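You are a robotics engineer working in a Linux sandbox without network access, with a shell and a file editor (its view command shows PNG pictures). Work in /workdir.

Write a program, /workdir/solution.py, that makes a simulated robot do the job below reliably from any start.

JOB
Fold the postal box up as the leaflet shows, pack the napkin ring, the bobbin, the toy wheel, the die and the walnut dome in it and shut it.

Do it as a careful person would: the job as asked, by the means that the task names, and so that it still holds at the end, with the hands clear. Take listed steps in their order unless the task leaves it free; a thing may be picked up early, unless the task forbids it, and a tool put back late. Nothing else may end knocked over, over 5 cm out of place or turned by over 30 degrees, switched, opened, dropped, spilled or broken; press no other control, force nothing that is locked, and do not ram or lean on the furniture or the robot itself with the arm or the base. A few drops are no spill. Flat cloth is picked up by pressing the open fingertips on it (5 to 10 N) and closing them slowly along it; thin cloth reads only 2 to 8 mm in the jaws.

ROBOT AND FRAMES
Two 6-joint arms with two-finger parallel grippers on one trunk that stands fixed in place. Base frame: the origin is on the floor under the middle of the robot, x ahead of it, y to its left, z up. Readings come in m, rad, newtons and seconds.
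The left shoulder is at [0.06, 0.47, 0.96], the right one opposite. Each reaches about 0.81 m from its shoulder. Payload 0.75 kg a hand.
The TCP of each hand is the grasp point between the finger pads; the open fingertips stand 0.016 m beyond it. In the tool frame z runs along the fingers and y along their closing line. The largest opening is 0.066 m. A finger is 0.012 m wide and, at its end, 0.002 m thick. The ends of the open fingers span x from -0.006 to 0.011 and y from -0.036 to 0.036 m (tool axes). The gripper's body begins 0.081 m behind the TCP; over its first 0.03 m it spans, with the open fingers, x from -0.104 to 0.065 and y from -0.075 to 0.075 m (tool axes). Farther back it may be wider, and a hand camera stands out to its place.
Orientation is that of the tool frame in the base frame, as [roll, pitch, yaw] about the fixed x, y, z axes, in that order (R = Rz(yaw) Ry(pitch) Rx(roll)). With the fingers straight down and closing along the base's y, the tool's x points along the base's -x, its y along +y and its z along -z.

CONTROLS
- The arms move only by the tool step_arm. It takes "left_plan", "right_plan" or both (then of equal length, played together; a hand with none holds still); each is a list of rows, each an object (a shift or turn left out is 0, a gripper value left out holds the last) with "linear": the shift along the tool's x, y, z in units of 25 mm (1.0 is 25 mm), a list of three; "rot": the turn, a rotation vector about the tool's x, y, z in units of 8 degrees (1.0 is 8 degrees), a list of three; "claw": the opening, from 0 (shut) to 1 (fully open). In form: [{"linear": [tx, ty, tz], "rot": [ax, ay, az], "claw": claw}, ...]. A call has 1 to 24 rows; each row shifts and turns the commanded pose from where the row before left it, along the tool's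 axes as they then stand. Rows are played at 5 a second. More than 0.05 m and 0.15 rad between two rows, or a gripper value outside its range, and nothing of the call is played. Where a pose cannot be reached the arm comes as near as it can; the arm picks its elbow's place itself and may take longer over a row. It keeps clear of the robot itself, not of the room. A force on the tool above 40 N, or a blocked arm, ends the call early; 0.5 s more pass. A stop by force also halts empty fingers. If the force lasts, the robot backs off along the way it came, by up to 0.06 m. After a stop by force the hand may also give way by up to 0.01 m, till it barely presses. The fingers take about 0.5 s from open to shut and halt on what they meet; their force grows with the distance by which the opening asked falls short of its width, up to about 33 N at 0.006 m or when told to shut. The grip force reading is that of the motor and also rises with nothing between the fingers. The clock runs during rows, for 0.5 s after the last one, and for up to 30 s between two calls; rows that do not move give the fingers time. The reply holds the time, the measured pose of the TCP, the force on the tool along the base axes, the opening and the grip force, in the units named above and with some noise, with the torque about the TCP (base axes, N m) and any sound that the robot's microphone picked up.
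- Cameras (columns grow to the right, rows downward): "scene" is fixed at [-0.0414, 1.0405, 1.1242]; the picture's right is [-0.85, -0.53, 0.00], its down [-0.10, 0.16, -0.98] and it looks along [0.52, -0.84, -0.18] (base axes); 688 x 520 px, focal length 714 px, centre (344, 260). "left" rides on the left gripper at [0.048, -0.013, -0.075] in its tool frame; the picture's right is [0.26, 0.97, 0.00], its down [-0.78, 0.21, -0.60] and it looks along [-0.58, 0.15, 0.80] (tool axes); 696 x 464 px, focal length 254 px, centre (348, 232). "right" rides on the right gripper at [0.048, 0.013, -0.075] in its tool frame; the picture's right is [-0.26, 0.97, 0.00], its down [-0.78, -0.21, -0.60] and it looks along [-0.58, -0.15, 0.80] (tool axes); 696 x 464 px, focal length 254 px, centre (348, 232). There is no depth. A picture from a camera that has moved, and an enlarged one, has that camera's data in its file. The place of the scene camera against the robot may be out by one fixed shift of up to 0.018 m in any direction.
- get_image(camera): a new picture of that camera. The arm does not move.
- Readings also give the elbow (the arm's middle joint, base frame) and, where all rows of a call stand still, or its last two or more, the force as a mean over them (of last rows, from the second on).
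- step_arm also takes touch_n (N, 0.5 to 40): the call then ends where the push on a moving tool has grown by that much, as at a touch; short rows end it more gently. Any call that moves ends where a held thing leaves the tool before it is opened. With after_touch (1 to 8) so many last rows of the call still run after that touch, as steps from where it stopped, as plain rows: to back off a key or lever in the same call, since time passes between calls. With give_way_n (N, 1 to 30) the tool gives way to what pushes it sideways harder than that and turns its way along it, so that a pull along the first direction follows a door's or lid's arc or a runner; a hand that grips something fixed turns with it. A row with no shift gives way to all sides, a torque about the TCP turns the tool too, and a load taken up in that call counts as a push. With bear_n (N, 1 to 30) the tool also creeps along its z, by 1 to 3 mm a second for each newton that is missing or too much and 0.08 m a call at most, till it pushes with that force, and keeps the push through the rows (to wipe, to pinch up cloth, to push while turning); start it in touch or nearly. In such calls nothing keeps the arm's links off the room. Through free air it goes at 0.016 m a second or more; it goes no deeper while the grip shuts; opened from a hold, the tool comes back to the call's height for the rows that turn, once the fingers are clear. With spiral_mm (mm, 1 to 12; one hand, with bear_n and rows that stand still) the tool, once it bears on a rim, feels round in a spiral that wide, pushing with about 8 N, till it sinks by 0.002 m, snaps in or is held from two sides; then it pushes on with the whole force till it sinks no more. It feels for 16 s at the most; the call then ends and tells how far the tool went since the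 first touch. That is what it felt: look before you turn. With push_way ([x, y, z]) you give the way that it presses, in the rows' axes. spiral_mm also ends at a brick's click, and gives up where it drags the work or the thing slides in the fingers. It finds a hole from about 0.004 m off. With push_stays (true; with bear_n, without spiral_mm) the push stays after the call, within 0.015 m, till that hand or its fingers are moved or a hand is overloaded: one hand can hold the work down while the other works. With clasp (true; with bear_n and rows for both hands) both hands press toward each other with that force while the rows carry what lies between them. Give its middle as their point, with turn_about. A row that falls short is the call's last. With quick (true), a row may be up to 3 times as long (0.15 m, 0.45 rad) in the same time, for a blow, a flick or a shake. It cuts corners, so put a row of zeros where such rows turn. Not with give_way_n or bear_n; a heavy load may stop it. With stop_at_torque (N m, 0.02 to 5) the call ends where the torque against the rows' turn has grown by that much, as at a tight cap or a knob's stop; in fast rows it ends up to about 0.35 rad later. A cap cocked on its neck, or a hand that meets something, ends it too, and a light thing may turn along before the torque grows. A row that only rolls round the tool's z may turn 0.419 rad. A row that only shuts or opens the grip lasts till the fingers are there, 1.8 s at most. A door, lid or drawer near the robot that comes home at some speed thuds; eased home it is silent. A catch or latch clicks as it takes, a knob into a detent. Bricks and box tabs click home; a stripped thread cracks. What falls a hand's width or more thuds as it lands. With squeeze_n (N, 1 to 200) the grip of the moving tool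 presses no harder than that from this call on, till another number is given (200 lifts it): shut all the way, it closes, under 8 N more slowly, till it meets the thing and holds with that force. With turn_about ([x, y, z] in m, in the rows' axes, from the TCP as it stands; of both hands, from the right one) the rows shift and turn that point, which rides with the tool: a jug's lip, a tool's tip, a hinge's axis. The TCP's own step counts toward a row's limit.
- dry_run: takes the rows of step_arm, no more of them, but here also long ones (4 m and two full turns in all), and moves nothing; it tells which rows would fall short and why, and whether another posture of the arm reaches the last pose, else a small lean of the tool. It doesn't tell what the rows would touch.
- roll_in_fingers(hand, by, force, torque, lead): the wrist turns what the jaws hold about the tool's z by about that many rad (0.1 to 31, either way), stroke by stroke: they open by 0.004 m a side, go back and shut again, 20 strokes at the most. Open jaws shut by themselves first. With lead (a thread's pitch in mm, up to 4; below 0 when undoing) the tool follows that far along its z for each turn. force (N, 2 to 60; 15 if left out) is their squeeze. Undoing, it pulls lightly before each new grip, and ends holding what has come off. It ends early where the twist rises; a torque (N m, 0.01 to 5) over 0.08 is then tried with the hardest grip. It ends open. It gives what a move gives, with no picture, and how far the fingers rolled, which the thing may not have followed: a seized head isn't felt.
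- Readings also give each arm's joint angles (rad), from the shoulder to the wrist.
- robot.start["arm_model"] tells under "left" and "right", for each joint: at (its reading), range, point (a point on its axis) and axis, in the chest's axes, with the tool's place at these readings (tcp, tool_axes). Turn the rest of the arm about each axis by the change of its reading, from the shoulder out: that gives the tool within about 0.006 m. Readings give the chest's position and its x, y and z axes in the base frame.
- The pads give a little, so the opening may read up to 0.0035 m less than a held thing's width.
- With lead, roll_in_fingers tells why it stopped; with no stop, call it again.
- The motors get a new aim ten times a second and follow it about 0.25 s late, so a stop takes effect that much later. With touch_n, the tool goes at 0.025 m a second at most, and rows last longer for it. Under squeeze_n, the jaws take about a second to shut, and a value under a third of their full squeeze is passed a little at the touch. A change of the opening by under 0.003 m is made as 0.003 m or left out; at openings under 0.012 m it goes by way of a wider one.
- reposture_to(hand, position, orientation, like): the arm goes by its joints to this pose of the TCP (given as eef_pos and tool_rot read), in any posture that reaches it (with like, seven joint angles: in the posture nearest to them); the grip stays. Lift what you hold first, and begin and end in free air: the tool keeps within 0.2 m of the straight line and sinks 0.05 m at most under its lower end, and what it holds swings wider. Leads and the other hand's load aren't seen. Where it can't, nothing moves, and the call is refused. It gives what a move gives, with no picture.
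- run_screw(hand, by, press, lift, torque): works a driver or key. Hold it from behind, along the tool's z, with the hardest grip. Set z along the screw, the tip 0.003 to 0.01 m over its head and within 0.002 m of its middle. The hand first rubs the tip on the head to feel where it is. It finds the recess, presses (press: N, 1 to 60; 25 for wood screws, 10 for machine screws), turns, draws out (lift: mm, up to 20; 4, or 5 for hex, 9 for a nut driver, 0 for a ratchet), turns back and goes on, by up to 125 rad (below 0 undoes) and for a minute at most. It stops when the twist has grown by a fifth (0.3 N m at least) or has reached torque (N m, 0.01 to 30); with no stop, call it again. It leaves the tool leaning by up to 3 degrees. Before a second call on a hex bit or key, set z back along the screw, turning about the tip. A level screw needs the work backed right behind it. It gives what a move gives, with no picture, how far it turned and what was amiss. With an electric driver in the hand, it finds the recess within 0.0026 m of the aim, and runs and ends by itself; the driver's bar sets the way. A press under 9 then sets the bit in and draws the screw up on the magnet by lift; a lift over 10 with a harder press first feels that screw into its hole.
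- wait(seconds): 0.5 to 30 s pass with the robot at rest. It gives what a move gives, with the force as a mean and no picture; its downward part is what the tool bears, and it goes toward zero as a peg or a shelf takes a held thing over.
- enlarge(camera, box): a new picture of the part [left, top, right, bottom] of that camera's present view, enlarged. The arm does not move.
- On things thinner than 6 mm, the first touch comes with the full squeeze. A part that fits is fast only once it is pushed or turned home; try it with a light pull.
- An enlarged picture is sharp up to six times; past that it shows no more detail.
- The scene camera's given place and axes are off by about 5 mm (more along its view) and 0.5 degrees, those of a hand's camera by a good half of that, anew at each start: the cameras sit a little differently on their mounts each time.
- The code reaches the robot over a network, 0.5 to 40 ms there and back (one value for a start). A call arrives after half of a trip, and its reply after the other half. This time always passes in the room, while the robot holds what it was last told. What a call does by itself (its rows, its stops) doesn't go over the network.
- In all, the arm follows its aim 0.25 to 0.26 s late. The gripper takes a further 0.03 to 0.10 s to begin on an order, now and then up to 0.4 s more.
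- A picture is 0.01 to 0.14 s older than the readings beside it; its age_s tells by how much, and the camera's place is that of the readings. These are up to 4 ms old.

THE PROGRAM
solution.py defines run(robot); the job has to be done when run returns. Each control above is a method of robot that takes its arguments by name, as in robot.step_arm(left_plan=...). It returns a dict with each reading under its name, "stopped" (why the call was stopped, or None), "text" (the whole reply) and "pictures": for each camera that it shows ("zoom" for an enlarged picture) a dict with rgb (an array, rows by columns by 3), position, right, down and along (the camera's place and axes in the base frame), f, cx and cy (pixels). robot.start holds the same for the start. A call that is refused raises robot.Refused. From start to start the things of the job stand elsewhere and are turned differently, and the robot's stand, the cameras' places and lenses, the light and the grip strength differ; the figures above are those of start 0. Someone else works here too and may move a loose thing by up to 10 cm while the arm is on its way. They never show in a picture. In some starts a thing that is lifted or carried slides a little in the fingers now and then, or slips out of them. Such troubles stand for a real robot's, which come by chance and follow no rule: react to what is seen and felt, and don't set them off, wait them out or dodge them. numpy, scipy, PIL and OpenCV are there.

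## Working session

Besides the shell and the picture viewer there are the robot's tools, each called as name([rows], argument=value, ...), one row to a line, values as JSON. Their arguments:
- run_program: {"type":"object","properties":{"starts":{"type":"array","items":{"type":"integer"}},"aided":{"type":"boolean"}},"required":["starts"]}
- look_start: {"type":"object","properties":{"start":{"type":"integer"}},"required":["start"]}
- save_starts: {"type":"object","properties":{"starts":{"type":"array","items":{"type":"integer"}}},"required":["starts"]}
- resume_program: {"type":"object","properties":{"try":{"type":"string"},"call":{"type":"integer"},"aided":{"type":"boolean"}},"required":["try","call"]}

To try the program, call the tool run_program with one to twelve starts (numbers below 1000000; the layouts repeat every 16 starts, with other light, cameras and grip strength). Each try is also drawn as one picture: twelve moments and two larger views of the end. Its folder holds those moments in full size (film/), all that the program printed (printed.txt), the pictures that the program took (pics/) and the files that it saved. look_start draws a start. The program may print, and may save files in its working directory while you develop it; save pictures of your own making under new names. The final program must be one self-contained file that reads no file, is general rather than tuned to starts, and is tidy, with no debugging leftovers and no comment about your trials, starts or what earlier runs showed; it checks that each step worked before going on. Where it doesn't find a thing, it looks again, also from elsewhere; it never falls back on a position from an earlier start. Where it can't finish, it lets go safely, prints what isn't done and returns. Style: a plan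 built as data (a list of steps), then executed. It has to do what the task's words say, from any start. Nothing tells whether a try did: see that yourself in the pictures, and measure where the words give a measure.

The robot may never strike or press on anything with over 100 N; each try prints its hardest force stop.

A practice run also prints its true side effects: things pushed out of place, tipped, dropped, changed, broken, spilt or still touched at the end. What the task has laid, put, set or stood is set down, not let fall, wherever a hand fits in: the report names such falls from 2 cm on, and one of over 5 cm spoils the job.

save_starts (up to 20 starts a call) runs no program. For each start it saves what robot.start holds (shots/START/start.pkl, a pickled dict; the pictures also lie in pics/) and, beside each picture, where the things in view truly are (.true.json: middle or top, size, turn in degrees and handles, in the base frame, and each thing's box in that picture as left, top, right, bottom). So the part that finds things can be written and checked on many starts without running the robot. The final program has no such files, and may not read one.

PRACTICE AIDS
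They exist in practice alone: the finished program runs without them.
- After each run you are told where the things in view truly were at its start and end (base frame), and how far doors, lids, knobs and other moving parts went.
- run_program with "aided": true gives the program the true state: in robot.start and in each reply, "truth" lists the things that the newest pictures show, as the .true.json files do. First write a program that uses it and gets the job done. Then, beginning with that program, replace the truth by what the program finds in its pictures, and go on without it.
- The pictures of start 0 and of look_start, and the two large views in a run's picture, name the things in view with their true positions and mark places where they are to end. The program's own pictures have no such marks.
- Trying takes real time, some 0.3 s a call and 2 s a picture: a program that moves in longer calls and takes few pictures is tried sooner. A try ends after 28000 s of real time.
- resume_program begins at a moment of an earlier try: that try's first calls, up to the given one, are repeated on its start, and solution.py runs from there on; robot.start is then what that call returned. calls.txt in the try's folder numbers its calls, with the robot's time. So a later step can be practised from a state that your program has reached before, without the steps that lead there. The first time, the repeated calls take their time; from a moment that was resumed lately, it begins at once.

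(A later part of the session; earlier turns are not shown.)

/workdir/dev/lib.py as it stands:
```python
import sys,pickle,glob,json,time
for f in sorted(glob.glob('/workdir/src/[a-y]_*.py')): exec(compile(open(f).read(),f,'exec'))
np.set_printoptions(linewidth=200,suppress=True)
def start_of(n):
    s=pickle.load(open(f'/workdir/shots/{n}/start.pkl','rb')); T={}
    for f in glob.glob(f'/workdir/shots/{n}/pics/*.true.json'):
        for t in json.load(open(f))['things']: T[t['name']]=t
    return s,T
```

```bash
cd /workdir && cat src/c_vision.py src/b_card.py
```

```text
# ---------------------------------------------------------------- pictures

def nominal_mount(hand):
    """Place and axes (right, down, along) of a hand camera in its tool frame."""
    s = 1 if hand == "right" else -1
    along = unit([-0.5772, -0.1528 * s, 0.8022])
    right = unit([-0.256 * s, 0.9667, 0])
    right = unit(right - along * (right @ along))
    return np.array([48.2, 12.7 * s, -75.0]) * MM, np.column_stack([right, cross(along, right), along])


def stated_camera(pic):
    U, _, V = np.linalg.svd(np.column_stack([pic["right"], pic["down"], pic["along"]]))
    return np.array(pic["position"], float), U @ V


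def project(pic, c, R, pts):
    """Pixels and depths of points seen from a camera at c with axes R."""
    Y = (pts - c) @ R
    centre = np.array([pic["cx"], pic["cy"]]) - 0.5
    return centre + pic["f"] * Y[..., :2] / np.maximum(Y[..., 2:], 1e-4), Y[..., 2]


def profiles(image, px, normals, offsets):
    """Image values along short lines across an edge."""
    total = 0
    for side in (-1, 0, 1):
        start = px + side * normals[:, ::-1] * [1, -1]
        mx, my = [(start[:, j, None] + normals[:, j, None] * offsets).astype("f4") for j in (0, 1)]
        total = total + cv2.remap(image, mx, my, cv2.INTER_CUBIC, borderMode=cv2.BORDER_REPLICATE)
    return total / 3


def image_normals(px, ahead, outside):
    t = ahead - px
    n = (t / np.linalg.norm(t, axis=1)[:, None])[:, ::-1] * [1, -1]
    return n * np.sign(((outside - px) * n).sum(1))[:, None]


def finger_outline(opening):
    """Points on the fingers' silhouette (tool frame), points just ahead of them, and points inside."""
    rows = []
    for s in (1, -1):
        a, a2, b, b2, c = (np.array([x, s * (opening / MM / 2 + y), z]) * MM for x, y, z in (
            (7.6, 2.77, 16), (15.13, 18.76, -21.1), (-2.08, 0.2, 16), (-20.83, 5.36, -36.1), (7.6, 0.2, 16)))
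        for p, q, ts in ((a, a2, np.linspace(0.1, 1, 10)), (b, b2, np.linspace(0.1, 1, 10)),
                         (c, b, np.linspace(0.3, 0.7, 4))):
            rows += [(p + (q - p) * t, p + (q - p) * (t + 0.01), (a2 + b2 + b + c) / 4) for t in ts]
    return np.array(rows).transpose(1, 0, 2)


def fit_mount(pic, hand, opening):
    """Where the hand camera really sits, from the fingers in its picture; with the share that fitted."""
    c0, R0 = nominal_mount(hand)
    pts, ahead, within = finger_outline(opening)
    grey = pic["rgb"].astype("f4").mean(2)

    def pixels(d, p):
        return project(pic, c0 + d[:3] * MM, R0 @ turn(d[3:] * 1e-3), p)[0]

    d = np.zeros(6)
    for reach in (18, 12, 6, 4, 3):
        px = pixels(d, pts)
        n = -image_normals(px, pixels(d, ahead), pixels(d, within))
        offsets = np.arange(-reach - 1, reach + 1.1, 0.25)
        values = profiles(grey, px, n, offsets)
        rise = (values[:, 8:] - values[:, :-8]) * (values[:, :-8] < 75)
        found = rise.max(1) > 20
        edge = px + n * offsets[4:-4][rise.argmax(1)][:, None]
        fit = least_squares(lambda x: np.r_[((pixels(x, pts) - edge) * n).sum(1) * found, x * 0.1], d,
                            loss="soft_l1" if reach > 6 else "cauchy", f_scale=2 if reach > 6 else 0.5)
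        d = fit.x
    return (c0 + d[:3] * MM, R0 @ turn(d[3:] * 1e-3)), np.mean(found & (np.abs(fit.fun[:-6]) < 0.5))


def ramp(x, low, high):
    return np.clip((x - low) / (high - low), 0, 1)


def warmth_of(rgb):
    """Red against blue with the camera's cast taken out: the card is near 0.45, grey 0 and the table -0.45."""
    warmth = np.log((rgb[..., 0] + 4) / (rgb[..., 2] + 4))
    counts = np.histogram(warmth[rgb.mean(2) > 50], 170, (-0.85, 0.85))[0]
    counts = np.convolve(counts, np.hanning(17), "same") + 100
    return warmth - np.float32(np.argmax(counts[15:60] * counts[105:150]) * 0.01 - 0.245)


def opened(mask, size):
    return cv2.morphologyEx(mask.astype("u1"), cv2.MORPH_OPEN, np.ones((size, size), "u1"))


def grown(mask, by):
    return cv2.dilate(mask.astype("u1"), cv2.getStructuringElement(cv2.MORPH_ELLIPSE, (2 * by + 1,) * 2))


class View:
    """A picture prepared for fitting the card's silhouette. Cameras are given in the box frame."""

    def __init__(self, pic):
        self.pic, self.size = pic, np.array(pic["rgb"].shape[1::-1])
        rgb = cv2.GaussianBlur(pic["rgb"].astype("f4"), (0, 0), 1)
        self.warmth, self.light = warmth_of(rgb), rgb.mean(2)
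        noise = 6 / np.maximum(self.light, 6)
        warm = ramp(self.warmth - noise, 0.1, 0.22)
        cold = np.maximum(ramp(-self.warmth - noise, 0.04, 0.16), ramp(self.light, 110, 135) * (1 - warm))
        self.hidden, self.evidence = 0, warm - cold             # 1 for card and wood, -1 for ground, 0 for the robot
        self.hide(grown(opened(warm + cold < 0.4, 5), 3))

    def hide(self, mask):
        self.hidden = np.maximum(self.hidden, mask).astype("f4")
        self.evidence = self.evidence * (1 - self.hidden)
        self.small = cv2.resize(self.evidence, self.size // 2, interpolation=cv2.INTER_AREA)

    def drawn(self, c, R, bodies, scale=1):
        """The silhouette of convex bodies, each given by points, in a picture of so many times the size."""
        mask = np.zeros((self.size[::-1] * scale).astype(int), "u1")
        for pts in bodies:
            depth = (pts - c) @ R[:, 2] - 0.015
            if depth.min() < 0:
                i, j = np.nonzero((depth > 0)[:, None] & (depth < 0))
                pts = np.vstack([pts[depth > 0], pts[i] + (pts[j] - pts[i]) * (depth[i] / (depth[i] - depth[j]))[:, None]])
            if len(pts):
                px = np.clip((project(self.pic, c, R, pts)[0] + 0.5) * scale - 0.5, -2e5, 2e5)
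                cv2.fillConvexPoly(mask, cv2.convexHull(np.round(px * 16).astype("i4")), 1, shift=4)
        return mask

    def mask(self, c, R, angles, scale, panels=range(len(NAMES))):
        """The card's silhouette."""
        frames = list(panel_frames(angles).values())
        return self.drawn(c, R, [PANELS[NAMES[k]]["slab"] @ frames[k][0].T + frames[k][1] for k in panels], scale)

    def rim(self, c, R, angles, i):
        """Edge points on the face that lies outermost in the picture, with their outward normals there."""
        pts, out, face = edge_points(angles, i)
        across = np.cross(np.cross(face, out), pts - c)
        across *= np.sign((across * out).sum(1) + 1e-12)[:, None]
        return pts, face * np.sign((across * face).sum(1))[:, None] * HALF, across

    def outline(self, c, R, angles, clear=1.0, every=1, scale=2):
        """The silhouette's points in sight, free of card for so many pixels: indices, offsets and normals."""
        pts, side, across = self.rim(c, R, angles, slice(None, None, every))
        i = np.tile(np.arange(len(EDGE_AT))[::every], 2)
        pts, side, across = np.r_[pts, pts], np.r_[side, -side], np.r_[across, -across]
        px, depth = project(self.pic, c, R, pts + side)
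        n = (across @ R)[:, :2]
        n /= np.linalg.norm(n, axis=1)[:, None] + 1e-12
        k = np.flatnonzero((depth > 0.02) & (px > 4).all(1) & (px < self.size - 5).all(1))
        k, mask = k[self.hidden[px[k, 1].astype(int), px[k, 0].astype(int)] == 0], self.mask(c, R, angles, scale)
        clear = np.maximum(clear, 5.5 * MM * self.pic["f"] / np.maximum(depth, 0.02))
        for share in (0, 0.35, 0.7, 1):
            at = px[k] + n[k] * np.maximum(clear[k] * share, 1.6 / scale)[:, None]
            x, y = np.clip((at + 0.5) * scale, 0, self.size * scale - 1).astype(int).T
            k = k[mask[y, x] == 0]
        return i[k], side[k], n[k]

    def slopes(self, c, R, angles, free, i, side, n):
        """Silhouette points, their pixels, and how these move outwards with the camera's pose and the free angles."""
        pts, frames = edge_points(angles, i)[0] + side, panel_frames(angles)
        px, depth = project(self.pic, c, R, pts)
        slope = np.c_[n, -(n * ((pts - c) @ R)[:, :2]).sum(1) / depth] * (self.pic["f"] / depth)[:, None] @ R.T
        twist = np.cross(pts, slope)
        columns = [-slope, -np.cross(pts - c, slope)]
        for name in free:
            (E, t), panel = frames[name], PANELS[name]
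            at, axis = E @ panel["at"] + t, E @ panel["axis"]
            columns.append(((twist @ axis - slope @ cross(axis, at)) * np.isin(EDGE_PANEL[i], CARRIED[name]))[:, None])
        return pts, px, np.hstack(columns)

    def doubt(self, c, R, angles, free, screens):
        """How uncertain a picture from there would leave the free angles and the box's place, in degrees and mm."""
        pts, _, J = self.slopes(c, R, angles, free, *self.outline(c, R, angles, 5, 3, 0.5))
        sights = c + (pts - c)[:, None] * np.linspace(0.3, 0.95, 8)[:, None]
        J = J[distance(sights, screens).min(1) > 0.004] * 0.3 * np.r_[[MM] * 3, [DEG] * (3 + len(free))]
        cov = np.linalg.inv(J.T @ J + np.diag(np.r_[8, 8, 2, 0.4, 0.4, 3, [10] * len(free)] ** -2.0))
        lever = np.c_[np.eye(3), skew(c) * DEG / MM]
        return np.sqrt(np.trace(cov[6:, 6:])) + 0.5 * np.sqrt(np.trace(lever @ cov[:6, :6] @ lever.T))

    def cover(self, c, R, angles):
        """How many pixels of the silhouette look like card, and how many like ground."""
        under = self.small[self.mask(c, R, angles, 0.5) > 0]
        return 4 * under[under > 0].sum(), -4 * under[under < 0].sum()

    def scan(self, c, R, angles, names):
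        """The angles of these panels at which the card covers most of what looks like card."""
        moving = sorted({k for name in names for k in CARRIED[name]})
        still = self.mask(c, R, angles, 0.5, [k for k in range(len(NAMES)) if k not in moving])
        gain, believed = self.small * (1 - still), np.array([angles[name] for name in names])

        def score(values):
            mask = self.mask(c, R, {**angles, **dict(zip(names, values))}, 0.5, moving)
            return cv2.mean(gain, mask)[0] * cv2.countNonZero(mask) - 0.8 * np.abs(values - believed).sum() / DEG

        def span(name, step):
            return np.arange(-28 if "ear" in name else 0, 99 if name.endswith(("t wall", "k wall", "lid")) else 127, step) * DEG

        best = max([believed, *np.array(list(product(*(span(name, 5 * len(names) - 1) for name in names))))], key=score)
        for k, name in enumerate(names * (len(names) > 1)):
            best = max([best, *(np.r_[best[:k], a, best[k + 1:]] for a in span(name, 4))], key=score)
        return {**angles, **dict(zip(names, best))}

    def steps(self, px, n, reach):
        """Where, along each normal, the card ends, and how clearly."""
        offsets = np.arange(-reach - 2, reach + 2.1, 0.5)
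        values = profiles(self.warmth, px, n, offsets)
        offsets, row = offsets[3:-3], np.arange(len(px))
        drop = (values[:, :-6] - values[:, 6:]) * (values[:, :-6] > 0.1) * (profiles(self.hidden, px, n, offsets) < 0.5)
        j = (np.minimum(drop, 0.3) * np.exp(-0.5 * (offsets / reach) ** 2)).argmax(1)
        for _ in range(8):
            on, back = (drop[row, np.clip(j + d, 0, len(offsets) - 1)] > drop[row, j] for d in (1, -1))
            j = j + on - (back & ~on)
        near = np.clip(j[:, None] + np.arange(-3, 4), 0, len(offsets) - 1)
        weight = np.maximum(drop[row[:, None], near] - 0.6 * drop[row, j][:, None], 1e-9)
        return (offsets[near] * weight).sum(1) / weight.sum(1), ramp(drop[row, j], 0.1, 0.25)

    def fit(self, c, R, angles, prior):
        """Refine the camera's pose and all angles; prior is their covariance."""
        angles, x, info = dict(angles), np.zeros(len(prior)), np.linalg.inv(prior)
        for reach in (40, 24, 14, 8, 5, 3, 3):
            i, side, n = self.outline(c, R, angles, reach / 3)
            if len(i) < 8:
                return None
            px = self.slopes(c, R, angles, (), i, side, n)[1]
            offsets, trust = self.steps(px, n, reach)
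            edge = px + n * offsets[:, None]
            for k in range(4):
                pts, px, J = self.slopes(c, R, angles, NAMES[1:], i, side, n)
                miss, blur = ((edge - px) * n).sum(1), 0.7 + 0.6 * MM * self.pic["f"] / ((pts - c) @ R[:, 2])
                weight = trust / (1 + (miss / np.maximum(reach / (1 + k), blur)) ** 2) ** 2 / (blur + reach / 4) ** 2
                normal = J.T @ (J * weight[:, None]) + info
                d = np.linalg.solve(normal, J.T @ (weight * miss) - info @ x)
                x, c, R = x + d, c + d[:3], turn(d[3:6]) @ R
                angles = {name: angles[name] + change for name, change in zip(NAMES[1:], d[6:])}
        good = (np.abs(miss) < 1.3 * blur) & (trust > 0.3)
        card, ground = self.cover(c, R, angles)
        return dict(c=c, R=R, angles=angles, x=x, cov=np.linalg.inv(normal), good=good.mean(), count=len(good),
                    cover=card - ground, sound=good.mean() > 0.8 and ground < 0.06 * card + 200)


# ---------------------------------------------------------------- the blank
# Box frame: origin in the middle of the base, x towards the front wall, y towards the right side.

def make_panels():
    panels = {}

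    def add(name, parent, hinge, out, outline):
        out, poly = np.array([*out, 0.0]), np.array(outline, float) * MM
        panels[name] = dict(parent=parent, at=np.array([*hinge, 0]) * MM, out=out, axis=cross(out, UP), poly=poly,
                            slab=np.array([(*corner, z) for corner in poly for z in (-HALF, HALF)]))

    def both(half):
        return half + [(u, -v) for u, v in half[::-1]]

    def one(half, s):
        return [(u, s * v) for u, v in half]

    add("base", None, (0, 0), (1, 0), both([(86.7, 81.5), (-86.6, 81.5)]))
    for s, side in ((1, "right"), (-1, "left")):
        add(f"{side} side", "base", (0, s * 81.5), (0, s),
            one([(83, 81.5), (83, 124.5), (-83, 124.5), (-83, 81.5)], s))
        add(f"{side} front ear", f"{side} side", (83.2, s * 103.5), (1, 0),
            one([(83, 84.7), (138.4, 84.7), (138.4, 112.1), (118, 122.4), (83, 122.4)], s))
        add(f"{side} back ear", f"{side} side", (-83.2, s * 103.5), (-1, 0),
            one([(-83, 84.7), (-132.3, 84.7), (-132.3, 112.4), (-112.7, 122.5), (-83, 122.5)], s))
    add("front wall", "base", (86.7, 0), (1, 0), both([(86.7, 81.5), (92, 82.7), (129.5, 82.7)]))
    add("wall top", "front wall", (129.5, 0), (1, 0), both([(129.5, 78.8), (136.5, 78.7)]))
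    add("inner wall", "wall top", (136.5, 0), (1, 0),
        both([(136.5, 78.6), (176.4, 75.8), (176.4, 62), (179.4, 60), (179.4, 29), (176.4, 27)]))
    add("back wall", "base", (-86.6, 0), (-1, 0), both([(-86.6, 81.6), (-129.7, 81.6)]))
    add("lid", "back wall", (-129.7, 0), (-1, 0), both([(-129.7, 77.5), (-292.4, 77.5)]))
    for s, side in ((1, "right"), (-1, "left")):
        add(f"{side} lid wing", "lid", (-211, s * 77), (0, s),
            one([(-134.6, 77.5), (-136.1, 84.2), (-140.7, 91.2), (-148, 97.6), (-158.1, 104.6), (-173, 112),
                 (-270.9, 112), (-285.1, 77.5)], s))
    add("lid flap", "lid", (-292.4, 0), (-1, 0), both([(-292.4, 72.7), (-326.4, 59.9)]))
    return panels


PANELS = make_panels()
NAMES = list(PANELS)


def carried_by(name):
    """Indices of the panels that move when this one turns."""
    out = [NAMES.index(name)]
    for other, panel in PANELS.items():
        if panel["parent"] == name:
            out += carried_by(other)
    return out


def make_edge_points(step=3.5 * MM):
    """Points on the panels' outlines in the flat blank, with their outward normals and panel indices."""
    rows = []
    for k, panel in enumerate(PANELS.values()):
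        poly, ahead = panel["poly"], np.roll(panel["poly"], -1, 0)
        sense = np.sign((poly[:, 0] * ahead[:, 1] - poly[:, 1] * ahead[:, 0]).sum())
        for a, b in zip(poly, ahead):
            length = np.linalg.norm(b - a)
            t, n = (b - a) / length, round((length - 2 * MM) / step)
            for j in range(n):
                u, v = a + t * (MM + (length - 2 * MM) * (j + 0.5) / n)
                rows.append((u, v, 0, t[1] * sense, -t[0] * sense, 0, k))
    rows = np.array(rows)
    return rows[:, :3], rows[:, 3:6], rows[:, 6].astype(int)


CARRIED = {name: carried_by(name) for name in NAMES}
EDGE_AT, EDGE_OUT, EDGE_PANEL = make_edge_points()


def panel_frames(angles):
    """For each panel, the (R, t) that takes a point of the flat blank to the box frame."""
    frames = {"base": (np.eye(3), np.zeros(3))}
    for name, panel in list(PANELS.items())[1:]:
        R0, t0 = frames[panel["parent"]]
        R = turn(panel["axis"] * angles.get(name, 0.0))
        frames[name] = (R0 @ R, t0 + R0 @ (panel["at"] - R @ panel["at"]))
    return frames


def crease(name, angles):
    """A panel's crease in the box frame: middle, direction of the unfolded panel, its inner normal, axis."""
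    panel = PANELS[name]
    R, t = panel_frames(angles)[panel["parent"]]
    return R @ panel["at"] + t, R @ panel["out"], R[:, 2], R @ panel["axis"]


def edge_points(angles, which=slice(None)):
    """Points on the panels' outlines in the box frame, with the outlines' outward normals and the panels' normals."""
    Rs, ts = (np.array(part)[EDGE_PANEL[which]] for part in zip(*panel_frames(angles).values()))
    return np.einsum("nij,nj->ni", Rs, EDGE_AT[which]) + ts, np.einsum("nij,nj->ni", Rs, EDGE_OUT[which]), Rs[:, :, 2]
```

```bash
cd /workdir && cat dev/s.sh; cat dev/sol_whole.py; cat dev/build.py; ls dev; cat dev/ov.sh; cat dev/st.sh
```

```text
#!/bin/bash
# s.sh run call k1 [levels] [opts]
cat > /workdir/solution.py <<F
import sys; sys.path.insert(0,'/workdir/dev')
from rig import *
def run(robot):
    w,k=begin(robot,'$1',$2,${5:-maxfails=1}); go(w,k,$3,levels={$4})
F
import sys; sys.path.insert(0,'/workdir/dev')
from rig import *
def run(robot): whole(robot,maxfails=6)
"""concatenate src into one file without the logging calls"""
import glob,re,ast,sys
text=''.join(open(f).read() for f in sorted(glob.glob('/workdir/src/*.py')))
text=text.replace('measure(self, hand, free, options[0][0])','self.match(hand, View(self.picture(hand)), free)')
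lines=text.split('\n'); drop=set()
for node in ast.walk(ast.parse(text)):
    if isinstance(node,ast.Expr) and isinstance(node.value,ast.Call) and isinstance(node.value.func,ast.Name) and node.value.func.id in('note','report','seen','note_room','note_items','note_spot'):
        drop|=set(range(node.lineno-1,node.end_lineno))
text='\n'.join(l for i,l in enumerate(lines) if i not in drop)
tree=ast.parse(text)
assert not re.search(r'\b(note\w*|report|seen|measure)\(',text)
open(sys.argv[1] if len(sys.argv)>1 else '/workdir/solution.py','w').write(text)
print(len(text.split('\n')),'lines; longest',max(map(len,text.split('\n'))))
__pycache__
at.py
base.py
build.py
cal1.pkl
cal1.py
cal2.py
cal3.py
card.py
dry.py
dryall.sh
ed.py
env1.py
exp.py
fake.py
fing1.py
fl.py
gap.py
geo1.py
geo2.py
geo3.py
id.py
id2.py
id3.py
jl.py
jl2.py
lagfit.py
lagkf.py
lg.py
lib.py
mont.py
mount.py
o.sh
ov.sh
plot.py
prim.py
prim2.py
prim3.py
prim4.py
prim5.py
prim6.py
prim7.py
prim8.py
recal.py
reg.py
reg2.py
rig.py
s.sh
sc2.py
selfcol.py
shots.py
show.sh
sol_whole.py
st.sh
stand.py
true_poses.npy
views.py
vis.py
#!/bin/bash
# ov.sh run : troubles and the marks they fall under, and the last truth
for f in /workdir/runs/$1*/out.txt; do echo "== $f"; grep -E "MARK|Trying|STOP|CLIP|Failed|Error|SystemExit" $f | awk '/^MARK/{m=$0; next} {if(m!="")print m; m=""; print} END{print m}' | cut -c1-${W:-170}; done
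#!/bin/bash
# st.sh run k0 k1 [exclude] : the log of these steps
W=${W:-190} /workdir/dev/o.sh $1 "${4:-look . n .* good 0.[89]. dx[^{]*$|drag|down:}" | awk -v a="[$2]" -v b="[$3]" '/^MARK/ && index($0,a){p=1} /^MARK/ && index($0,b){print; p=0} p'
```

```bash
cd /workdir && cat dev/rig.py; cat src/d_arm.py
```

```text
from lib import *
import lib, traceback
from stand import room_from_truth
class Counted:
    """counts the robot's calls so that a try can be resumed at a mark"""
    def __init__(s,robot,n=0): s.r=robot; s.n=n; s.start=robot.start; s.Refused=robot.Refused; s.truth={}; s.clock=0
    def __getattr__(s,k):
        if k.startswith('_'): raise AttributeError(k)
        def call(**o):
            s.n+=1; r=getattr(s.r,k)(**o); s.clock=r.get('clock',s.clock)
            if r.get('pictures'): s.truth={t['name']:t for t in r.get('truth',[])}; TRUE.update(s.truth)
            for l in r['text'].split('\n'):
                if re.search('(?i)sound|microphone|click|thud|crack',l): print('   SOUND',s.n,l[:100])
            if k=='step_arm' and 'w' in OPT:
                h='left' if 'left_plan' in o else 'right'; a=OPT['w'].arms[h]
                LOG.append(dict(n=s.n,h=h,aim=inverse(h,*a.command),goal=a.goal.copy(),sense=a.sense.copy(),bias=a.bias.copy(),trim=a.trim.copy(),boost=a.boost,rows=len(o[h+'_plan']),r={k:v for k,v in r.items() if k.startswith(h) or k in('stopped','clock')},by=sys._getframe(3).f_code.co_name))
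            for key in r:
                if 'out of reach' in key: print('   CLIP',s.n,r[key][:100])
            if r.get('stopped'): print('   STOP',s.n,r['stopped'][:120])
            return r
        return call
LOG=[]; LAST={}; SHOTS=[]; TRUE={}; OPT=dict(level=1,sync=True,scene=False)
def tell(w):
    d={k[11:]:round(t['now']) for k,t in w.robot.truth.items() if 'now' in t}
    for k,t in w.robot.truth.items():
        if k=='postal box': d['box']=(*t['centre'][:2],(t['yaw']-90)%360,t['tilt'])
        if k in ITEMS: d[k]=(*t['centre'],t['tilt'])
    def differs(a,b): return a!=b if np.isscalar(a) or np.isscalar(b) else (np.abs(np.subtract(a,b))>([.0025,.0025,1.5 if a[2]>1 else .002,1.5])).any()
    ch={k:v for k,v in d.items() if differs(LAST.get(k,0),v)}; LAST.update(ch)
    if ch: print('   T',w.robot.n,str(ch).replace("'",''))
_picture=World.picture
def picture(w,hand):
    pic=_picture(w,hand); n=w.robot.n
    cv2.imwrite(f'p{n:04d}.png',pic['rgb'][...,::-1])
    if hand=='scene': tell(w); return pic
    a=w.arms[hand]
    SHOTS.append(dict(n=n,hand=hand,pic={k:v for k,v in pic.items() if k!='rgb'},cam=w.camera(hand),x=w.x.copy(),P=w.P.copy(),angles=dict(w.angles),q=a.q.copy(),width=a.width,mount=a.mount,travel=a.travel,truth=dict(TRUE),shown=list(w.robot.truth),tag=sys._getframe(1).f_code.co_name,step=OPT.get('step'),items=pickle.loads(pickle.dumps((w.items,w.packed)))))
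    tell(w); return pic
World.picture=picture
def true_angles(w): return {**w.angles,**{k[11:]:t['now']*DEG for k,t in TRUE.items() if 'now' in t and k[11:] in PANELS}}
def true_place(): t=TRUE['postal box']; return np.r_[t['centre'][:2],wrap((t['yaw']-90)*DEG)]
def scene_shot(w):
    pic=OPT['scenepic']; c,R=stated_camera(pic); t,B=box_frame(w.place)
    px,d=project(pic,c,R,t+B@(-.04,0,.06)); h=pic['f']*.17/d
    box=[int(max(0,px[0]-h*1.3)),int(max(0,px[1]-h)),int(min(688,px[0]+h*1.3)),int(min(520,px[1]+h))]
    z=w.robot.enlarge(camera='scene',box=box)['pictures']['zoom']; cv2.imwrite(f's{w.robot.n:04d}.png',z['rgb'][...,::-1]); tell(w)
def note(w,arm,tag,level=1):
    if w is None: print('     ',tag,arm.force.round()); return
    t=[(w.point_in_box(arm.tip(f))/MM).round(1) for f in (1,-1)]; g=arm.pose(arm.goal); p=arm.pose()
    B=box_frame(w.place)[1]
    print(f'  {w.robot.n} {tag}: {arm.hand[0]} tips {t[0]} {t[1]} lag {((g[0]-p[0])@B/MM).round(1)} F {(arm.force@B).round()} w {arm.width/MM:.1f}/{arm.opening/MM:.1f} sq {arm.squeeze:.0f}'.replace('  ',' ').replace('  ',' '))
    if level>1 and OPT['level']>1:
        if OPT['scene']: scene_shot(w)
        else: w.picture(arm.hand)
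def report(w,route):
    B=w.table[1]; f=lambda pl:f'{(pl[:2]@B[:2,:2]*[1,-1]).round(3)} {pl[2]/DEG:.0f}'
    pl,ways,ch,_,c=route[0]; way=chosen(ways,ch)
    print(f'  route from {f(w.place)} ->',f(pl) if (pl!=w.place).any() else 'here',way.hand,f'cost {way.cost:.2f} score {1.3-c**(1/3):.2f}',{k:v for k,v in way.__dict__.items() if k in('most','flip','tilt','grip','top','figures')},(way.jaws.flip,way.jaws.lean) if hasattr(way,'jaws') else '')
def seen(w,hand,fit,free):
    if SHOTS: SHOTS[-1]['free']=list(free)
    if fit is None: print(f'  {w.robot.n} look: no fit'); return
    ta=true_angles(w); x=w.x+fit['gain']@fit['x'][:6]; e=x[36:]-true_place() if TRUE else np.zeros(3)
    print(f"  {w.robot.n} look {hand[0]} n {fit['count']} good {fit['good']:.2f}{'' if fit['sound'] else ' UNSOUND'} dx {(fit['x'][:3]/MM).round(1)} err {(e[:2]/MM).round(1)} {wrap(e[2])/DEG:.1f}",{k:(round(fit['angles'][k]/DEG),round(ta[k]/DEG) if 'postal box '+k in w.robot.truth else None) for k in free} or '')
def measure(w,hand,free,doubt):
    view=View(w.picture(hand)); print(f'  doubt {doubt:.1f}',end=''); return w.match(hand,view,free)
def note_room(found,angle,before,behind,ends,score,at,heading): print(f'  room angle {angle/DEG:.1f} before {before:.3f} behind {behind:.3f} ends {np.round(ends,2)} leaflet {score:.2f} {at.round(3)} {heading/DEG:.0f}')
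def item_error(w,name,at): return ((at[:2]-TRUE[name]['centre'][:2]-(w.place-true_place())[:2])/MM).round(1) if name in TRUE else ''
def note_items(w,fits): print('  items',' '.join(f'{k[:3]} {c:.1f} {s:.2f} {item_error(w,k,at)}' for k,(c,s,at) in fits.items()))
def note_spot(w,name,score,at,costs):
    if SHOTS: SHOTS[-1]['name']=name
    print(f'  {w.robot.n} spot {name} {score:.2f} moved {((at-w.items[name])[:2]/MM).round(1)} err {item_error(w,name,at)}',{k[:3]:round(float(v),1) for k,v in costs.items()})
_stock=take_stock
def counted_stock(w,step):
    OPT['fails']=OPT.get('fails',0)+1
    if OPT['fails']>OPT.get('maxfails',2): raise SystemExit
    _stock(w,step)
lib.take_stock=counted_stock; lib.note_room=note_room; lib.note_items=note_items; lib.note_spot=note_spot
lib.note=note; lib.report=report; lib.seen=seen; lib.measure=measure
def state(w,k):
    d={k:v for k,v in w.__dict__.items() if k not in('robot','arms')}
    return pickle.dumps((d,{h:{k:v for k,v in a.__dict__.items() if k not in('robot','errors','view','other')} for h,a in w.arms.items()},LAST,TRUE,k))
def mark(w,k,extra=''):
    open(f'mark{w.robot.n}.pkl','wb').write(state(w,k)); print('MARK',w.robot.n,f'{w.robot.clock:.0f}s {time.time()-OPT["t0"]:.0f}s  [{k}]',extra); done()
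def begin(robot,run=None,call=0,**opt):
    sys.stdout=open('out.txt','w',buffering=1); OPT.update(opt,t0=time.time())
    w=World(Counted(robot,call)); k=0; OPT['w']=w
    if run:
        d,arms,last,true,k=pickle.load(open(glob.glob(f'/workdir/runs/{run}*/mark{call}.pkl')[0],'rb'))
        w.x[:]=d.pop('x'); w.__dict__.update(d); LAST.update(last); TRUE.update(true)
        for h,a in w.arms.items():
            a.__dict__.update(arms[h])
            if 'doubt' not in arms[h]: a.bias=np.zeros(6); a.doubt[:6,:6]*=2
        pics=pickle.load(open(glob.glob(f'/workdir/runs/{run}*/pics.pkl')[0],'rb'))
    else: pics=robot.start['pictures']; TRUE.update({t['name']:t for t in robot.start.get('truth',[])})
    pickle.dump(pics,open('pics.pkl','wb')); OPT['scenepic']=pics['scene']
    for h,a in w.arms.items(): a.view=View(pics[h]); a.view.hidden=grown(finger_mask(a.view,a,OPEN),12)
    return w,k
def truth_survey(w):
    pics=w.robot.start['pictures']
    for h,a in w.arms.items(): a.mount,g=fit_mount(pics[h],h,a.width); print(h,g)
    room_from_truth(w,TRUE); w.disturbed(.005,.02); w.rest('left'); w.inspect('right'); w.rest('right'); w.inspect('left')
def go(w,k0,k1=99,levels={},plan=None):
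    plan=plan or make_plan(); P=Planner(w)
    try:
        for k in range(k0,min(k1,len(plan))):
            OPT['step']=k; OPT['level']=levels.get(k,1); mark(w,k,plan[k].what); carry_out(w,P,plan[k:])
        mark(w,k+1,'end')
    except (Exception,SystemExit): traceback.print_exc(file=sys.stdout,limit=-3,chain=False)
    finally: done()
def whole(robot,k1=99,levels={},**opt):
    w,k=begin(robot,**opt)
    try: survey(w)
    except Exception: traceback.print_exc(file=sys.stdout); return done()
    go(w,0,k1,levels)
    for h in HANDS:
        with suppress(Failed): w.rest(h)
def done(): pickle.dump(SHOTS,open('shots.pkl','wb')); pickle.dump(LOG,open('log.pkl','wb'))


# ---------------------------------------------------------------- the arms

JOINTS = [0, 1, 3, 4, 5, 6]     # the six real joints among the seven readings
STIFFNESS = np.array([140, 265, 250, 55, 170, 24])              # N m / rad
DRAG = np.array([2, 20, 6, 2.5, 3.5, 2.5]) * 1e-3               # lag of a joint that moves on, rad
PRESSED_DRAG = np.array([2, 10, 5, 3, 5, 3]) * 1e-3             # the same while a press takes the arm's weight
PRESSED_BIAS = np.array([0, 16, -6, 0, 0, 0]) * 1e-3
SLACK = np.array([1.2, 5, 6, 3.5, 4, 4]) * 1e-3                 # how much the lag differs from place to place
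OPEN = 0.066                    # largest opening
TIP = np.array([2.75, 0, 16]) * MM                              # between the fingertips, tool frame


def shoulder(hand):
    return np.array([0.06, 0.47 if hand == "left" else -0.47, 0.96])


def forward(hand, q):
    """TCP, tool axes and Jacobian at these joint angles."""
    s = -1 if hand == "left" else 1
    p, R, points, spin = shoulder(hand), np.eye(3), [], []
    links = ((0, 0, 0), (0.06, 0, 0.3), (0, 0, 0.3), (0, 0, 0), (0, 0, 0), (0, 0, 0.2))
    for angle, axis, link in zip(q, (s * UP, Y_, Y_, s * UP, Y_, s * UP), links):
        points.append(p)
        spin.append(R @ axis)
        R = R @ turn(axis * angle)
        p = p + R @ link
    return p, R, np.vstack([np.cross(spin, p - np.array(points)).T, np.array(spin).T])


def inverse(hand, p, R):
    """Joint angles (elbow up, wrist bent down) for tool poses; NaN where they are out of reach."""
    s = -1 if hand == "left" else 1
    w = p - 0.2 * R[..., 2] - shoulder(hand)
    r = np.hypot(w[..., 0], w[..., 1])
    far, upper, bend = np.hypot(r, w[..., 2]), np.hypot(0.06, 0.3), np.arctan2(0.06, 0.3)
    with np.errstate(invalid="ignore"):
        lift = np.arctan2(r, w[..., 2]) - np.arccos((upper ** 2 + far ** 2 - 0.09) / (2 * upper * far)) - bend
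        elbow = np.pi - np.arccos((upper ** 2 + 0.09 - far ** 2) / (0.6 * upper)) + bend
    waist = np.arctan2(w[..., 1], w[..., 0])
    cw, sw, ce, se = np.cos(waist), np.sin(waist), np.cos(lift + elbow), np.sin(lift + elbow)
    forearm = np.stack([np.stack(row, -1) for row in (
        (cw * ce, sw * ce, -se), (-sw, cw, 0 * cw), (cw * se, sw * se, ce))], -2)
    M = forearm @ R
    return np.stack([s * waist, lift, elbow, s * np.arctan2(M[..., 1, 2], M[..., 0, 2]),
                     np.arccos(np.clip(M[..., 2, 2], -1, 1)), s * np.arctan2(M[..., 2, 1], -M[..., 2, 0])], -1)


def sag(q):
    """The lag that the arm's own weight causes."""
    return np.array([0, -8 - 22 * np.sin(q[1] + 0.2), -5, 0, 0, 0]) * 1e-3


def force_of(J, lag):
    """The force that a lag of the three big joints stands for."""
    return np.linalg.solve(J[:3, :3].T, (STIFFNESS * lag)[:3])


class Arm:
    """One arm: its readings, its calibration, and moves that allow for its joints' friction."""

    def __init__(self, robot, hand, errors):
        self.robot, self.hand = robot, hand
        self.errors = errors    # joint offsets, tool shift, base shift, and what is left over near here
        self.clicked = False
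        self.read(robot.start)
        self.doubt = np.diag(np.r_[np.zeros(6), SLACK ** 2])    # covariance of the command's shift and turn, and the bias
        self.guess_command(sag(self.q) / 2)
        self.goal = self.q.copy()
        self.opening = OPEN
        self.sense = np.zeros(6)                                # the way that each joint last moved
        self.bias = np.zeros(6)                                 # lag that is left in free air near here
        self.trim = np.zeros(6)                                 # lag that is left under a press
        self.boost = 0.0                                        # force that a press has fallen short by
        self.lead = np.zeros(6)                                 # how far the last aim lay beyond the goal
        self.travel = 0.0
        self.eased = 0                                          # how often a pinning press was too hard and was eased
        self.mount = nominal_mount(hand)
        self.load = None                                        # the name and the width of what it carries
        self.other = None                                       # the other arm
        self.view = None                                        # a view with the open fingers in it

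    def read(self, reply):
        h = self.hand
        R = Rotation.from_euler("xyz", reply[h + "_tool_rot"]).as_matrix()
        self.q = inverse(h, np.array(reply[h + "_eef_pos"]), R)
        joints = np.array(reply[h + "_joint angles"])[JOINTS]
        if not np.abs(self.q - joints).max() < 0.02:
            self.q = joints
        self.force = np.array(reply.get(h + "_mean force", reply[h + "_force"]))
        self.torque = np.array(reply[h + "_wrist_torque"])
        self.width = reply[h + "_grip_width"]
        self.squeeze = reply[h + "_finger_force"]
        self.clicked |= bool(re.search("heard:.*click", reply["text"]))

    def guess_command(self, lead):
        """Rows count from the robot's commanded pose, which is not told. It lies about so far beyond the joints."""
        self.command = forward(self.hand, self.q + lead)[:2]
        self.doubt[:6] = self.doubt[:, :6] = 0
        self.doubt[:6, :6] = np.diag([4 * MM] * 3 + [0.015] * 3) ** 2

    def forget(self, share):
        """The bias holds less well, the farther the arm goes."""
        keep = np.r_[np.ones(6), np.full(6, np.exp(-share))]
        self.bias = self.bias * keep[6:]
        self.doubt = self.doubt * np.outer(keep, keep) + np.diag(np.r_[SLACK, SLACK] ** 2 * (1 - keep ** 2))

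    def pose(self, q=None):
        """Best estimate of the true TCP and tool axes."""
        e = self.errors
        p, R, _ = forward(self.hand, (self.q if q is None else q) + e[:6])
        return p + R @ e[6:9] + e[9:12] + e[12:15], turn(e[15:18]) @ R

    def tip(self, finger=0):
        """Where a fingertip (1 or -1 along the tool's y), or the point between them, is."""
        p, R = self.pose()
        return p + R @ (TIP + Y_ * finger * self.width / 2)

    def joints_for(self, p, R):
        e = self.errors
        R = turn(-e[15:18]) @ R
        return inverse(self.hand, p - R @ e[6:9] - e[9:12] - e[12:15], R) - e[:6]

    def rows(self, q, opening, force=0.0, finger=0, shove=np.zeros(3)):
        """Rows that lead on to these joint angles, with what friction and a press on a fingertip ask for."""
        change = q - self.goal
        self.sense = np.clip(self.sense + change / 0.002, -1, 1)
        self.travel += np.abs(change).max()
        self.forget(np.abs(change).max())
        self.goal = q
        _, R, J = forward(self.hand, q)
        lever = R @ (TIP + Y_ * finger * self.width / 2)
        aim = q + sag(q) + self.bias + self.trim + DRAG * self.sense
        if force:
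            load = -J.T @ np.r_[UP, cross(lever, UP)] / STIFFNESS
            aim += min(force / 14, 1) * PRESSED_BIAS + (PRESSED_DRAG - DRAG) * self.sense
            aim += load * force + load * (self.boost + force_of(J, self.trim)[2]) * [1, 1, 1, 0, 0, 0]
        aim += J.T @ np.r_[shove, cross(lever, shove)] / STIFFNESS
        self.lead = aim - q
        return self.rows_to(*forward(self.hand, aim)[:2], opening)

    def rows_to(self, p, R, opening):
        (p0, R0), rows = self.command, []
        shift, spin = p - p0, turn_of(R0.T @ R)
        n = int(max(np.linalg.norm(shift) / 0.049, np.linalg.norm(spin) / 0.145)) + 1
        for k in range(n):
            rows.append({"linear": (R0.T @ shift / n / 0.025).tolist(), "rot": (spin / n / (8 * DEG)).tolist()})
            if opening != self.opening:
                rows[-1]["claw"] = float(np.clip((self.opening + (opening - self.opening) * (k + 1) / n) / OPEN, 0, 1))
            R0 = R0 @ turn(spin / n)
        self.command, self.opening = (p, R), opening
        return rows

    def send(self, rows, **options):
        """Play rows and give the row that they were stopped in, if any. A stop leaves both arms without their aims."""
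        reply, other = self.robot.step_arm(**{self.hand + "_plan": rows}, **options), self.other
        self.read(reply)
        other.read(reply)
        stopped, aim = reply["stopped"], other.command
        if stopped:
            self.goal, self.opening = self.q.copy(), self.width
            for arm in (self, other):
                arm.guess_command(sag(arm.q) / 2)
        elif any("out of reach" in key for key in reply):       # the aim has been cut short too
            short = np.linalg.norm(self.pose(self.goal)[0] - self.pose()[0])
            self.goal = self.q.copy()
            self.guess_command(self.lead)
            if short > 0.03:
                raise Stopped(f"the {self.hand} arm could not go on")
        if self.load and (self.width < self.load[1] - 5 * MM or "left the tool" in (stopped or "")):
            name, self.load = self.load[0], None
            raise Failed(f"the {name} slipped out")
        if not stopped:
            return None
        if "left the tool" not in stopped:
            if f"({other.hand} hand)" not in stopped or other.eased > 2:
                other.goal = other.q.copy()
                raise Stopped(f"a move of the {self.hand} arm was {stopped}")
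            other.eased, aim = other.eased + 1, raised(aim, 3 * MM)
        other.send(other.rows_to(*aim, other.opening))
        row = re.search(r"row (\d+)", stopped)
        return int(row[1]) if row else len(rows)

    def play(self, path, **options):
        """Go through a list of aims. Card that leaves the fingers is no reason to stay stopped."""
        path = list(path)
        while path:
            rows, ends = [], []
            while len(ends) < len(path) and len(rows) < 19:
                rows += self.rows(*path[len(ends)])
                ends.append(len(rows))
            row = self.send(rows, **options)
            del path[:len(ends) if row is None else np.searchsorted(ends, row)]

    def line(self, poses, opening, step, spin):
        """Joint angles and openings along straight lines through poses, each (p, R) or (p, R, opening)."""
        (p0, R0), o0, path = self.pose(self.goal), self.opening, []
        for p, R, *given in poses:
            o = given[0] if given else o0 if opening is None else opening
            w = turn_of(R0.T @ R)
            n = int(max(np.linalg.norm(p - p0) / step, np.linalg.norm(w) / spin)) + 1
            for t in np.arange(1, n + 1) / n:
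                q = self.joints_for(p0 + (p - p0) * t, R0 @ turn(w * t))
                if np.isnan(q).any():
                    raise Failed(f"out of the {self.hand} arm's reach")
                path.append((q, o if t == 1 else o0 + (o - o0) * t))
            p0, R0, o0 = p, R, o
        return path

    def learn(self, start):
        """After a move in free air, share the miss out between the bias and the command that is on record."""
        if np.linalg.norm(self.pose(self.goal)[0] - self.pose()[0]) > 0.028:
            self.goal = self.q.copy()
            self.guess_command(self.lead)
            raise Failed(f"the {self.hand} arm fell short")
        (p, _, J), centre, lever = forward(self.hand, self.q), shoulder(self.hand), np.eye(6)
        lever[:3, 3:] = -skew(p - centre)
        H = np.c_[-np.linalg.lstsq(J, lever, rcond=0.01)[0], np.eye(6)]
        moved = (np.abs(self.q - start) > 0.004) & (np.abs(self.sense) == 1)
        noise = np.array([1.5, 3, 3, 2.5, 2.5, 2.5]) * np.where(moved, 1e-3, 2e-3)
        gain = self.doubt @ H.T @ np.linalg.inv(H @ self.doubt @ H.T + np.diag(noise ** 2))
        shift, spin, bias = np.split(gain @ np.clip(self.goal - self.q, -0.03, 0.03), [3, 6])
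        self.command = centre + shift + turn(spin) @ (self.command[0] - centre), turn(spin) @ self.command[1]
        self.doubt = self.doubt - gain @ H @ self.doubt + np.diag([0.1 * MM] * 3 + [3e-4] * 3 + [0] * 6) ** 2
        self.bias = self.bias + bias
        self.forget(0.1)

    def move(self, poses, opening=None, step=6 * MM, spin=3 * DEG, rest=1, free=False, **options):
        """Go along straight lines through true tool poses."""
        start, path = self.q, self.line(poses, opening, step, spin)
        self.trim, self.boost = np.zeros(6), 0.0
        self.play(path + path[-1:] * rest, **options)
        if free:
            self.learn(start)

    def press(self, poses, force, finger=0, opening=None, step=6 * MM, spin=3 * DEG, shove=np.zeros(3), **options):
        """Go through poses while a fingertip bears down; what is amiss is made up for in the next call."""
        if not self.trim.any():
            self.sense[1:3] = 0
        qs, openings = zip(*self.line(poses, opening, step, spin))
        if openings[-1] != self.opening:                        # the fingers answer a row sooner than the arm
            qs, openings = qs + qs[-1:], (self.opening,) + openings
        self.play([(q, o, force, finger, shove) for q, o in zip(qs, openings)], **options)
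        self.adapt(force)

    def trace(self, poses, finger, shove, most=14.0, **options):
        """Go through poses against a load on a fingertip; what the arm is off by is made up for in the next call."""
        path = [(self.joints_for(p, R), opening, 0, finger, shove) for p, R, opening in poses]
        if np.isnan([step[0] for step in path]).any():
            raise Failed(f"out of the {self.hand} arm's reach")
        self.play(path + path[-1:], **options)
        self.trim = self.trim + 0.5 * (self.goal - self.q)
        self.trim *= min(1, most / np.linalg.norm(force_of(forward(self.hand, self.q)[2], self.trim)))

    def insist(self, pose, finger, shove, within=2 * MM, tries=3):
        """Keep at a pose till the fingertip is there."""
        for _ in range(tries):
            if np.linalg.norm(pose[0] + pose[1] @ (TIP + Y_ * finger * self.width / 2) - self.tip(finger)) < within:
                break
            self.trace([pose], finger, shove)

    def bear(self, pose, force, finger=0, shares=(0.5, 0.85, 1)):
        """Build up a press at one pose. What the resting joints' friction holds back comes once they move."""
        for share in shares:
            self.press([pose], force * share, finger)
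            self.boost = min(self.boost, 3)
            if self.force[2] > force - 2:
                break

    def adapt(self, force):
        J, miss = forward(self.hand, self.q)[2], self.goal - self.q
        miss -= np.linalg.lstsq(J, np.eye(6)[2] * (J[2] @ miss), rcond=0.01)[0]
        self.trim = np.clip(self.trim + 0.6 * miss, -0.06, 0.06)
        self.boost = np.clip(self.boost + 0.6 * (force - self.force[2]), -14, 14)

    def swing(self, postures, opening=None):
        """A move by the joints, in free air."""
        corners = np.array([self.goal, *np.atleast_2d(postures)])
        if np.isnan(corners).any():
            raise Failed(f"out of the {self.hand} arm's reach")
        start, self.trim = self.q, np.zeros(6)
        way = np.r_[0, np.cumsum((np.abs(np.diff(corners, axis=0)) * [1, 1, 1, 0.6, 0.6, 0.6]).max(1) + 1e-9)]
        n = int(way[-1] / 0.07) + 2
        at = way[-1] * (1 - np.cos(np.pi * np.r_[1:n + 1, n] / n)) / 2
        opening = self.opening if opening is None else opening
        self.play([(np.array([np.interp(s, way, joint) for joint in corners.T]), opening) for s in at])
        self.learn(start)

    def settle(self, p, R, within=0.8 * MM, tries=3):
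        """Come to rest at a pose in free air."""
        for _ in range(tries):
            self.move([(p, R)], free=True)
            now, axes_now = self.pose()
            if np.linalg.norm(now - p) < within and np.linalg.norm(turn_of(axes_now @ R.T)) < 0.7 * DEG:
                break

    def grip(self, opening, **options):
        for _ in range(2):
            if self.send([{"linear": [0, 0, 0], "claw": opening / OPEN}, {"linear": [0, 0, 0]}], **options) is None:
                break
        self.opening = opening
```

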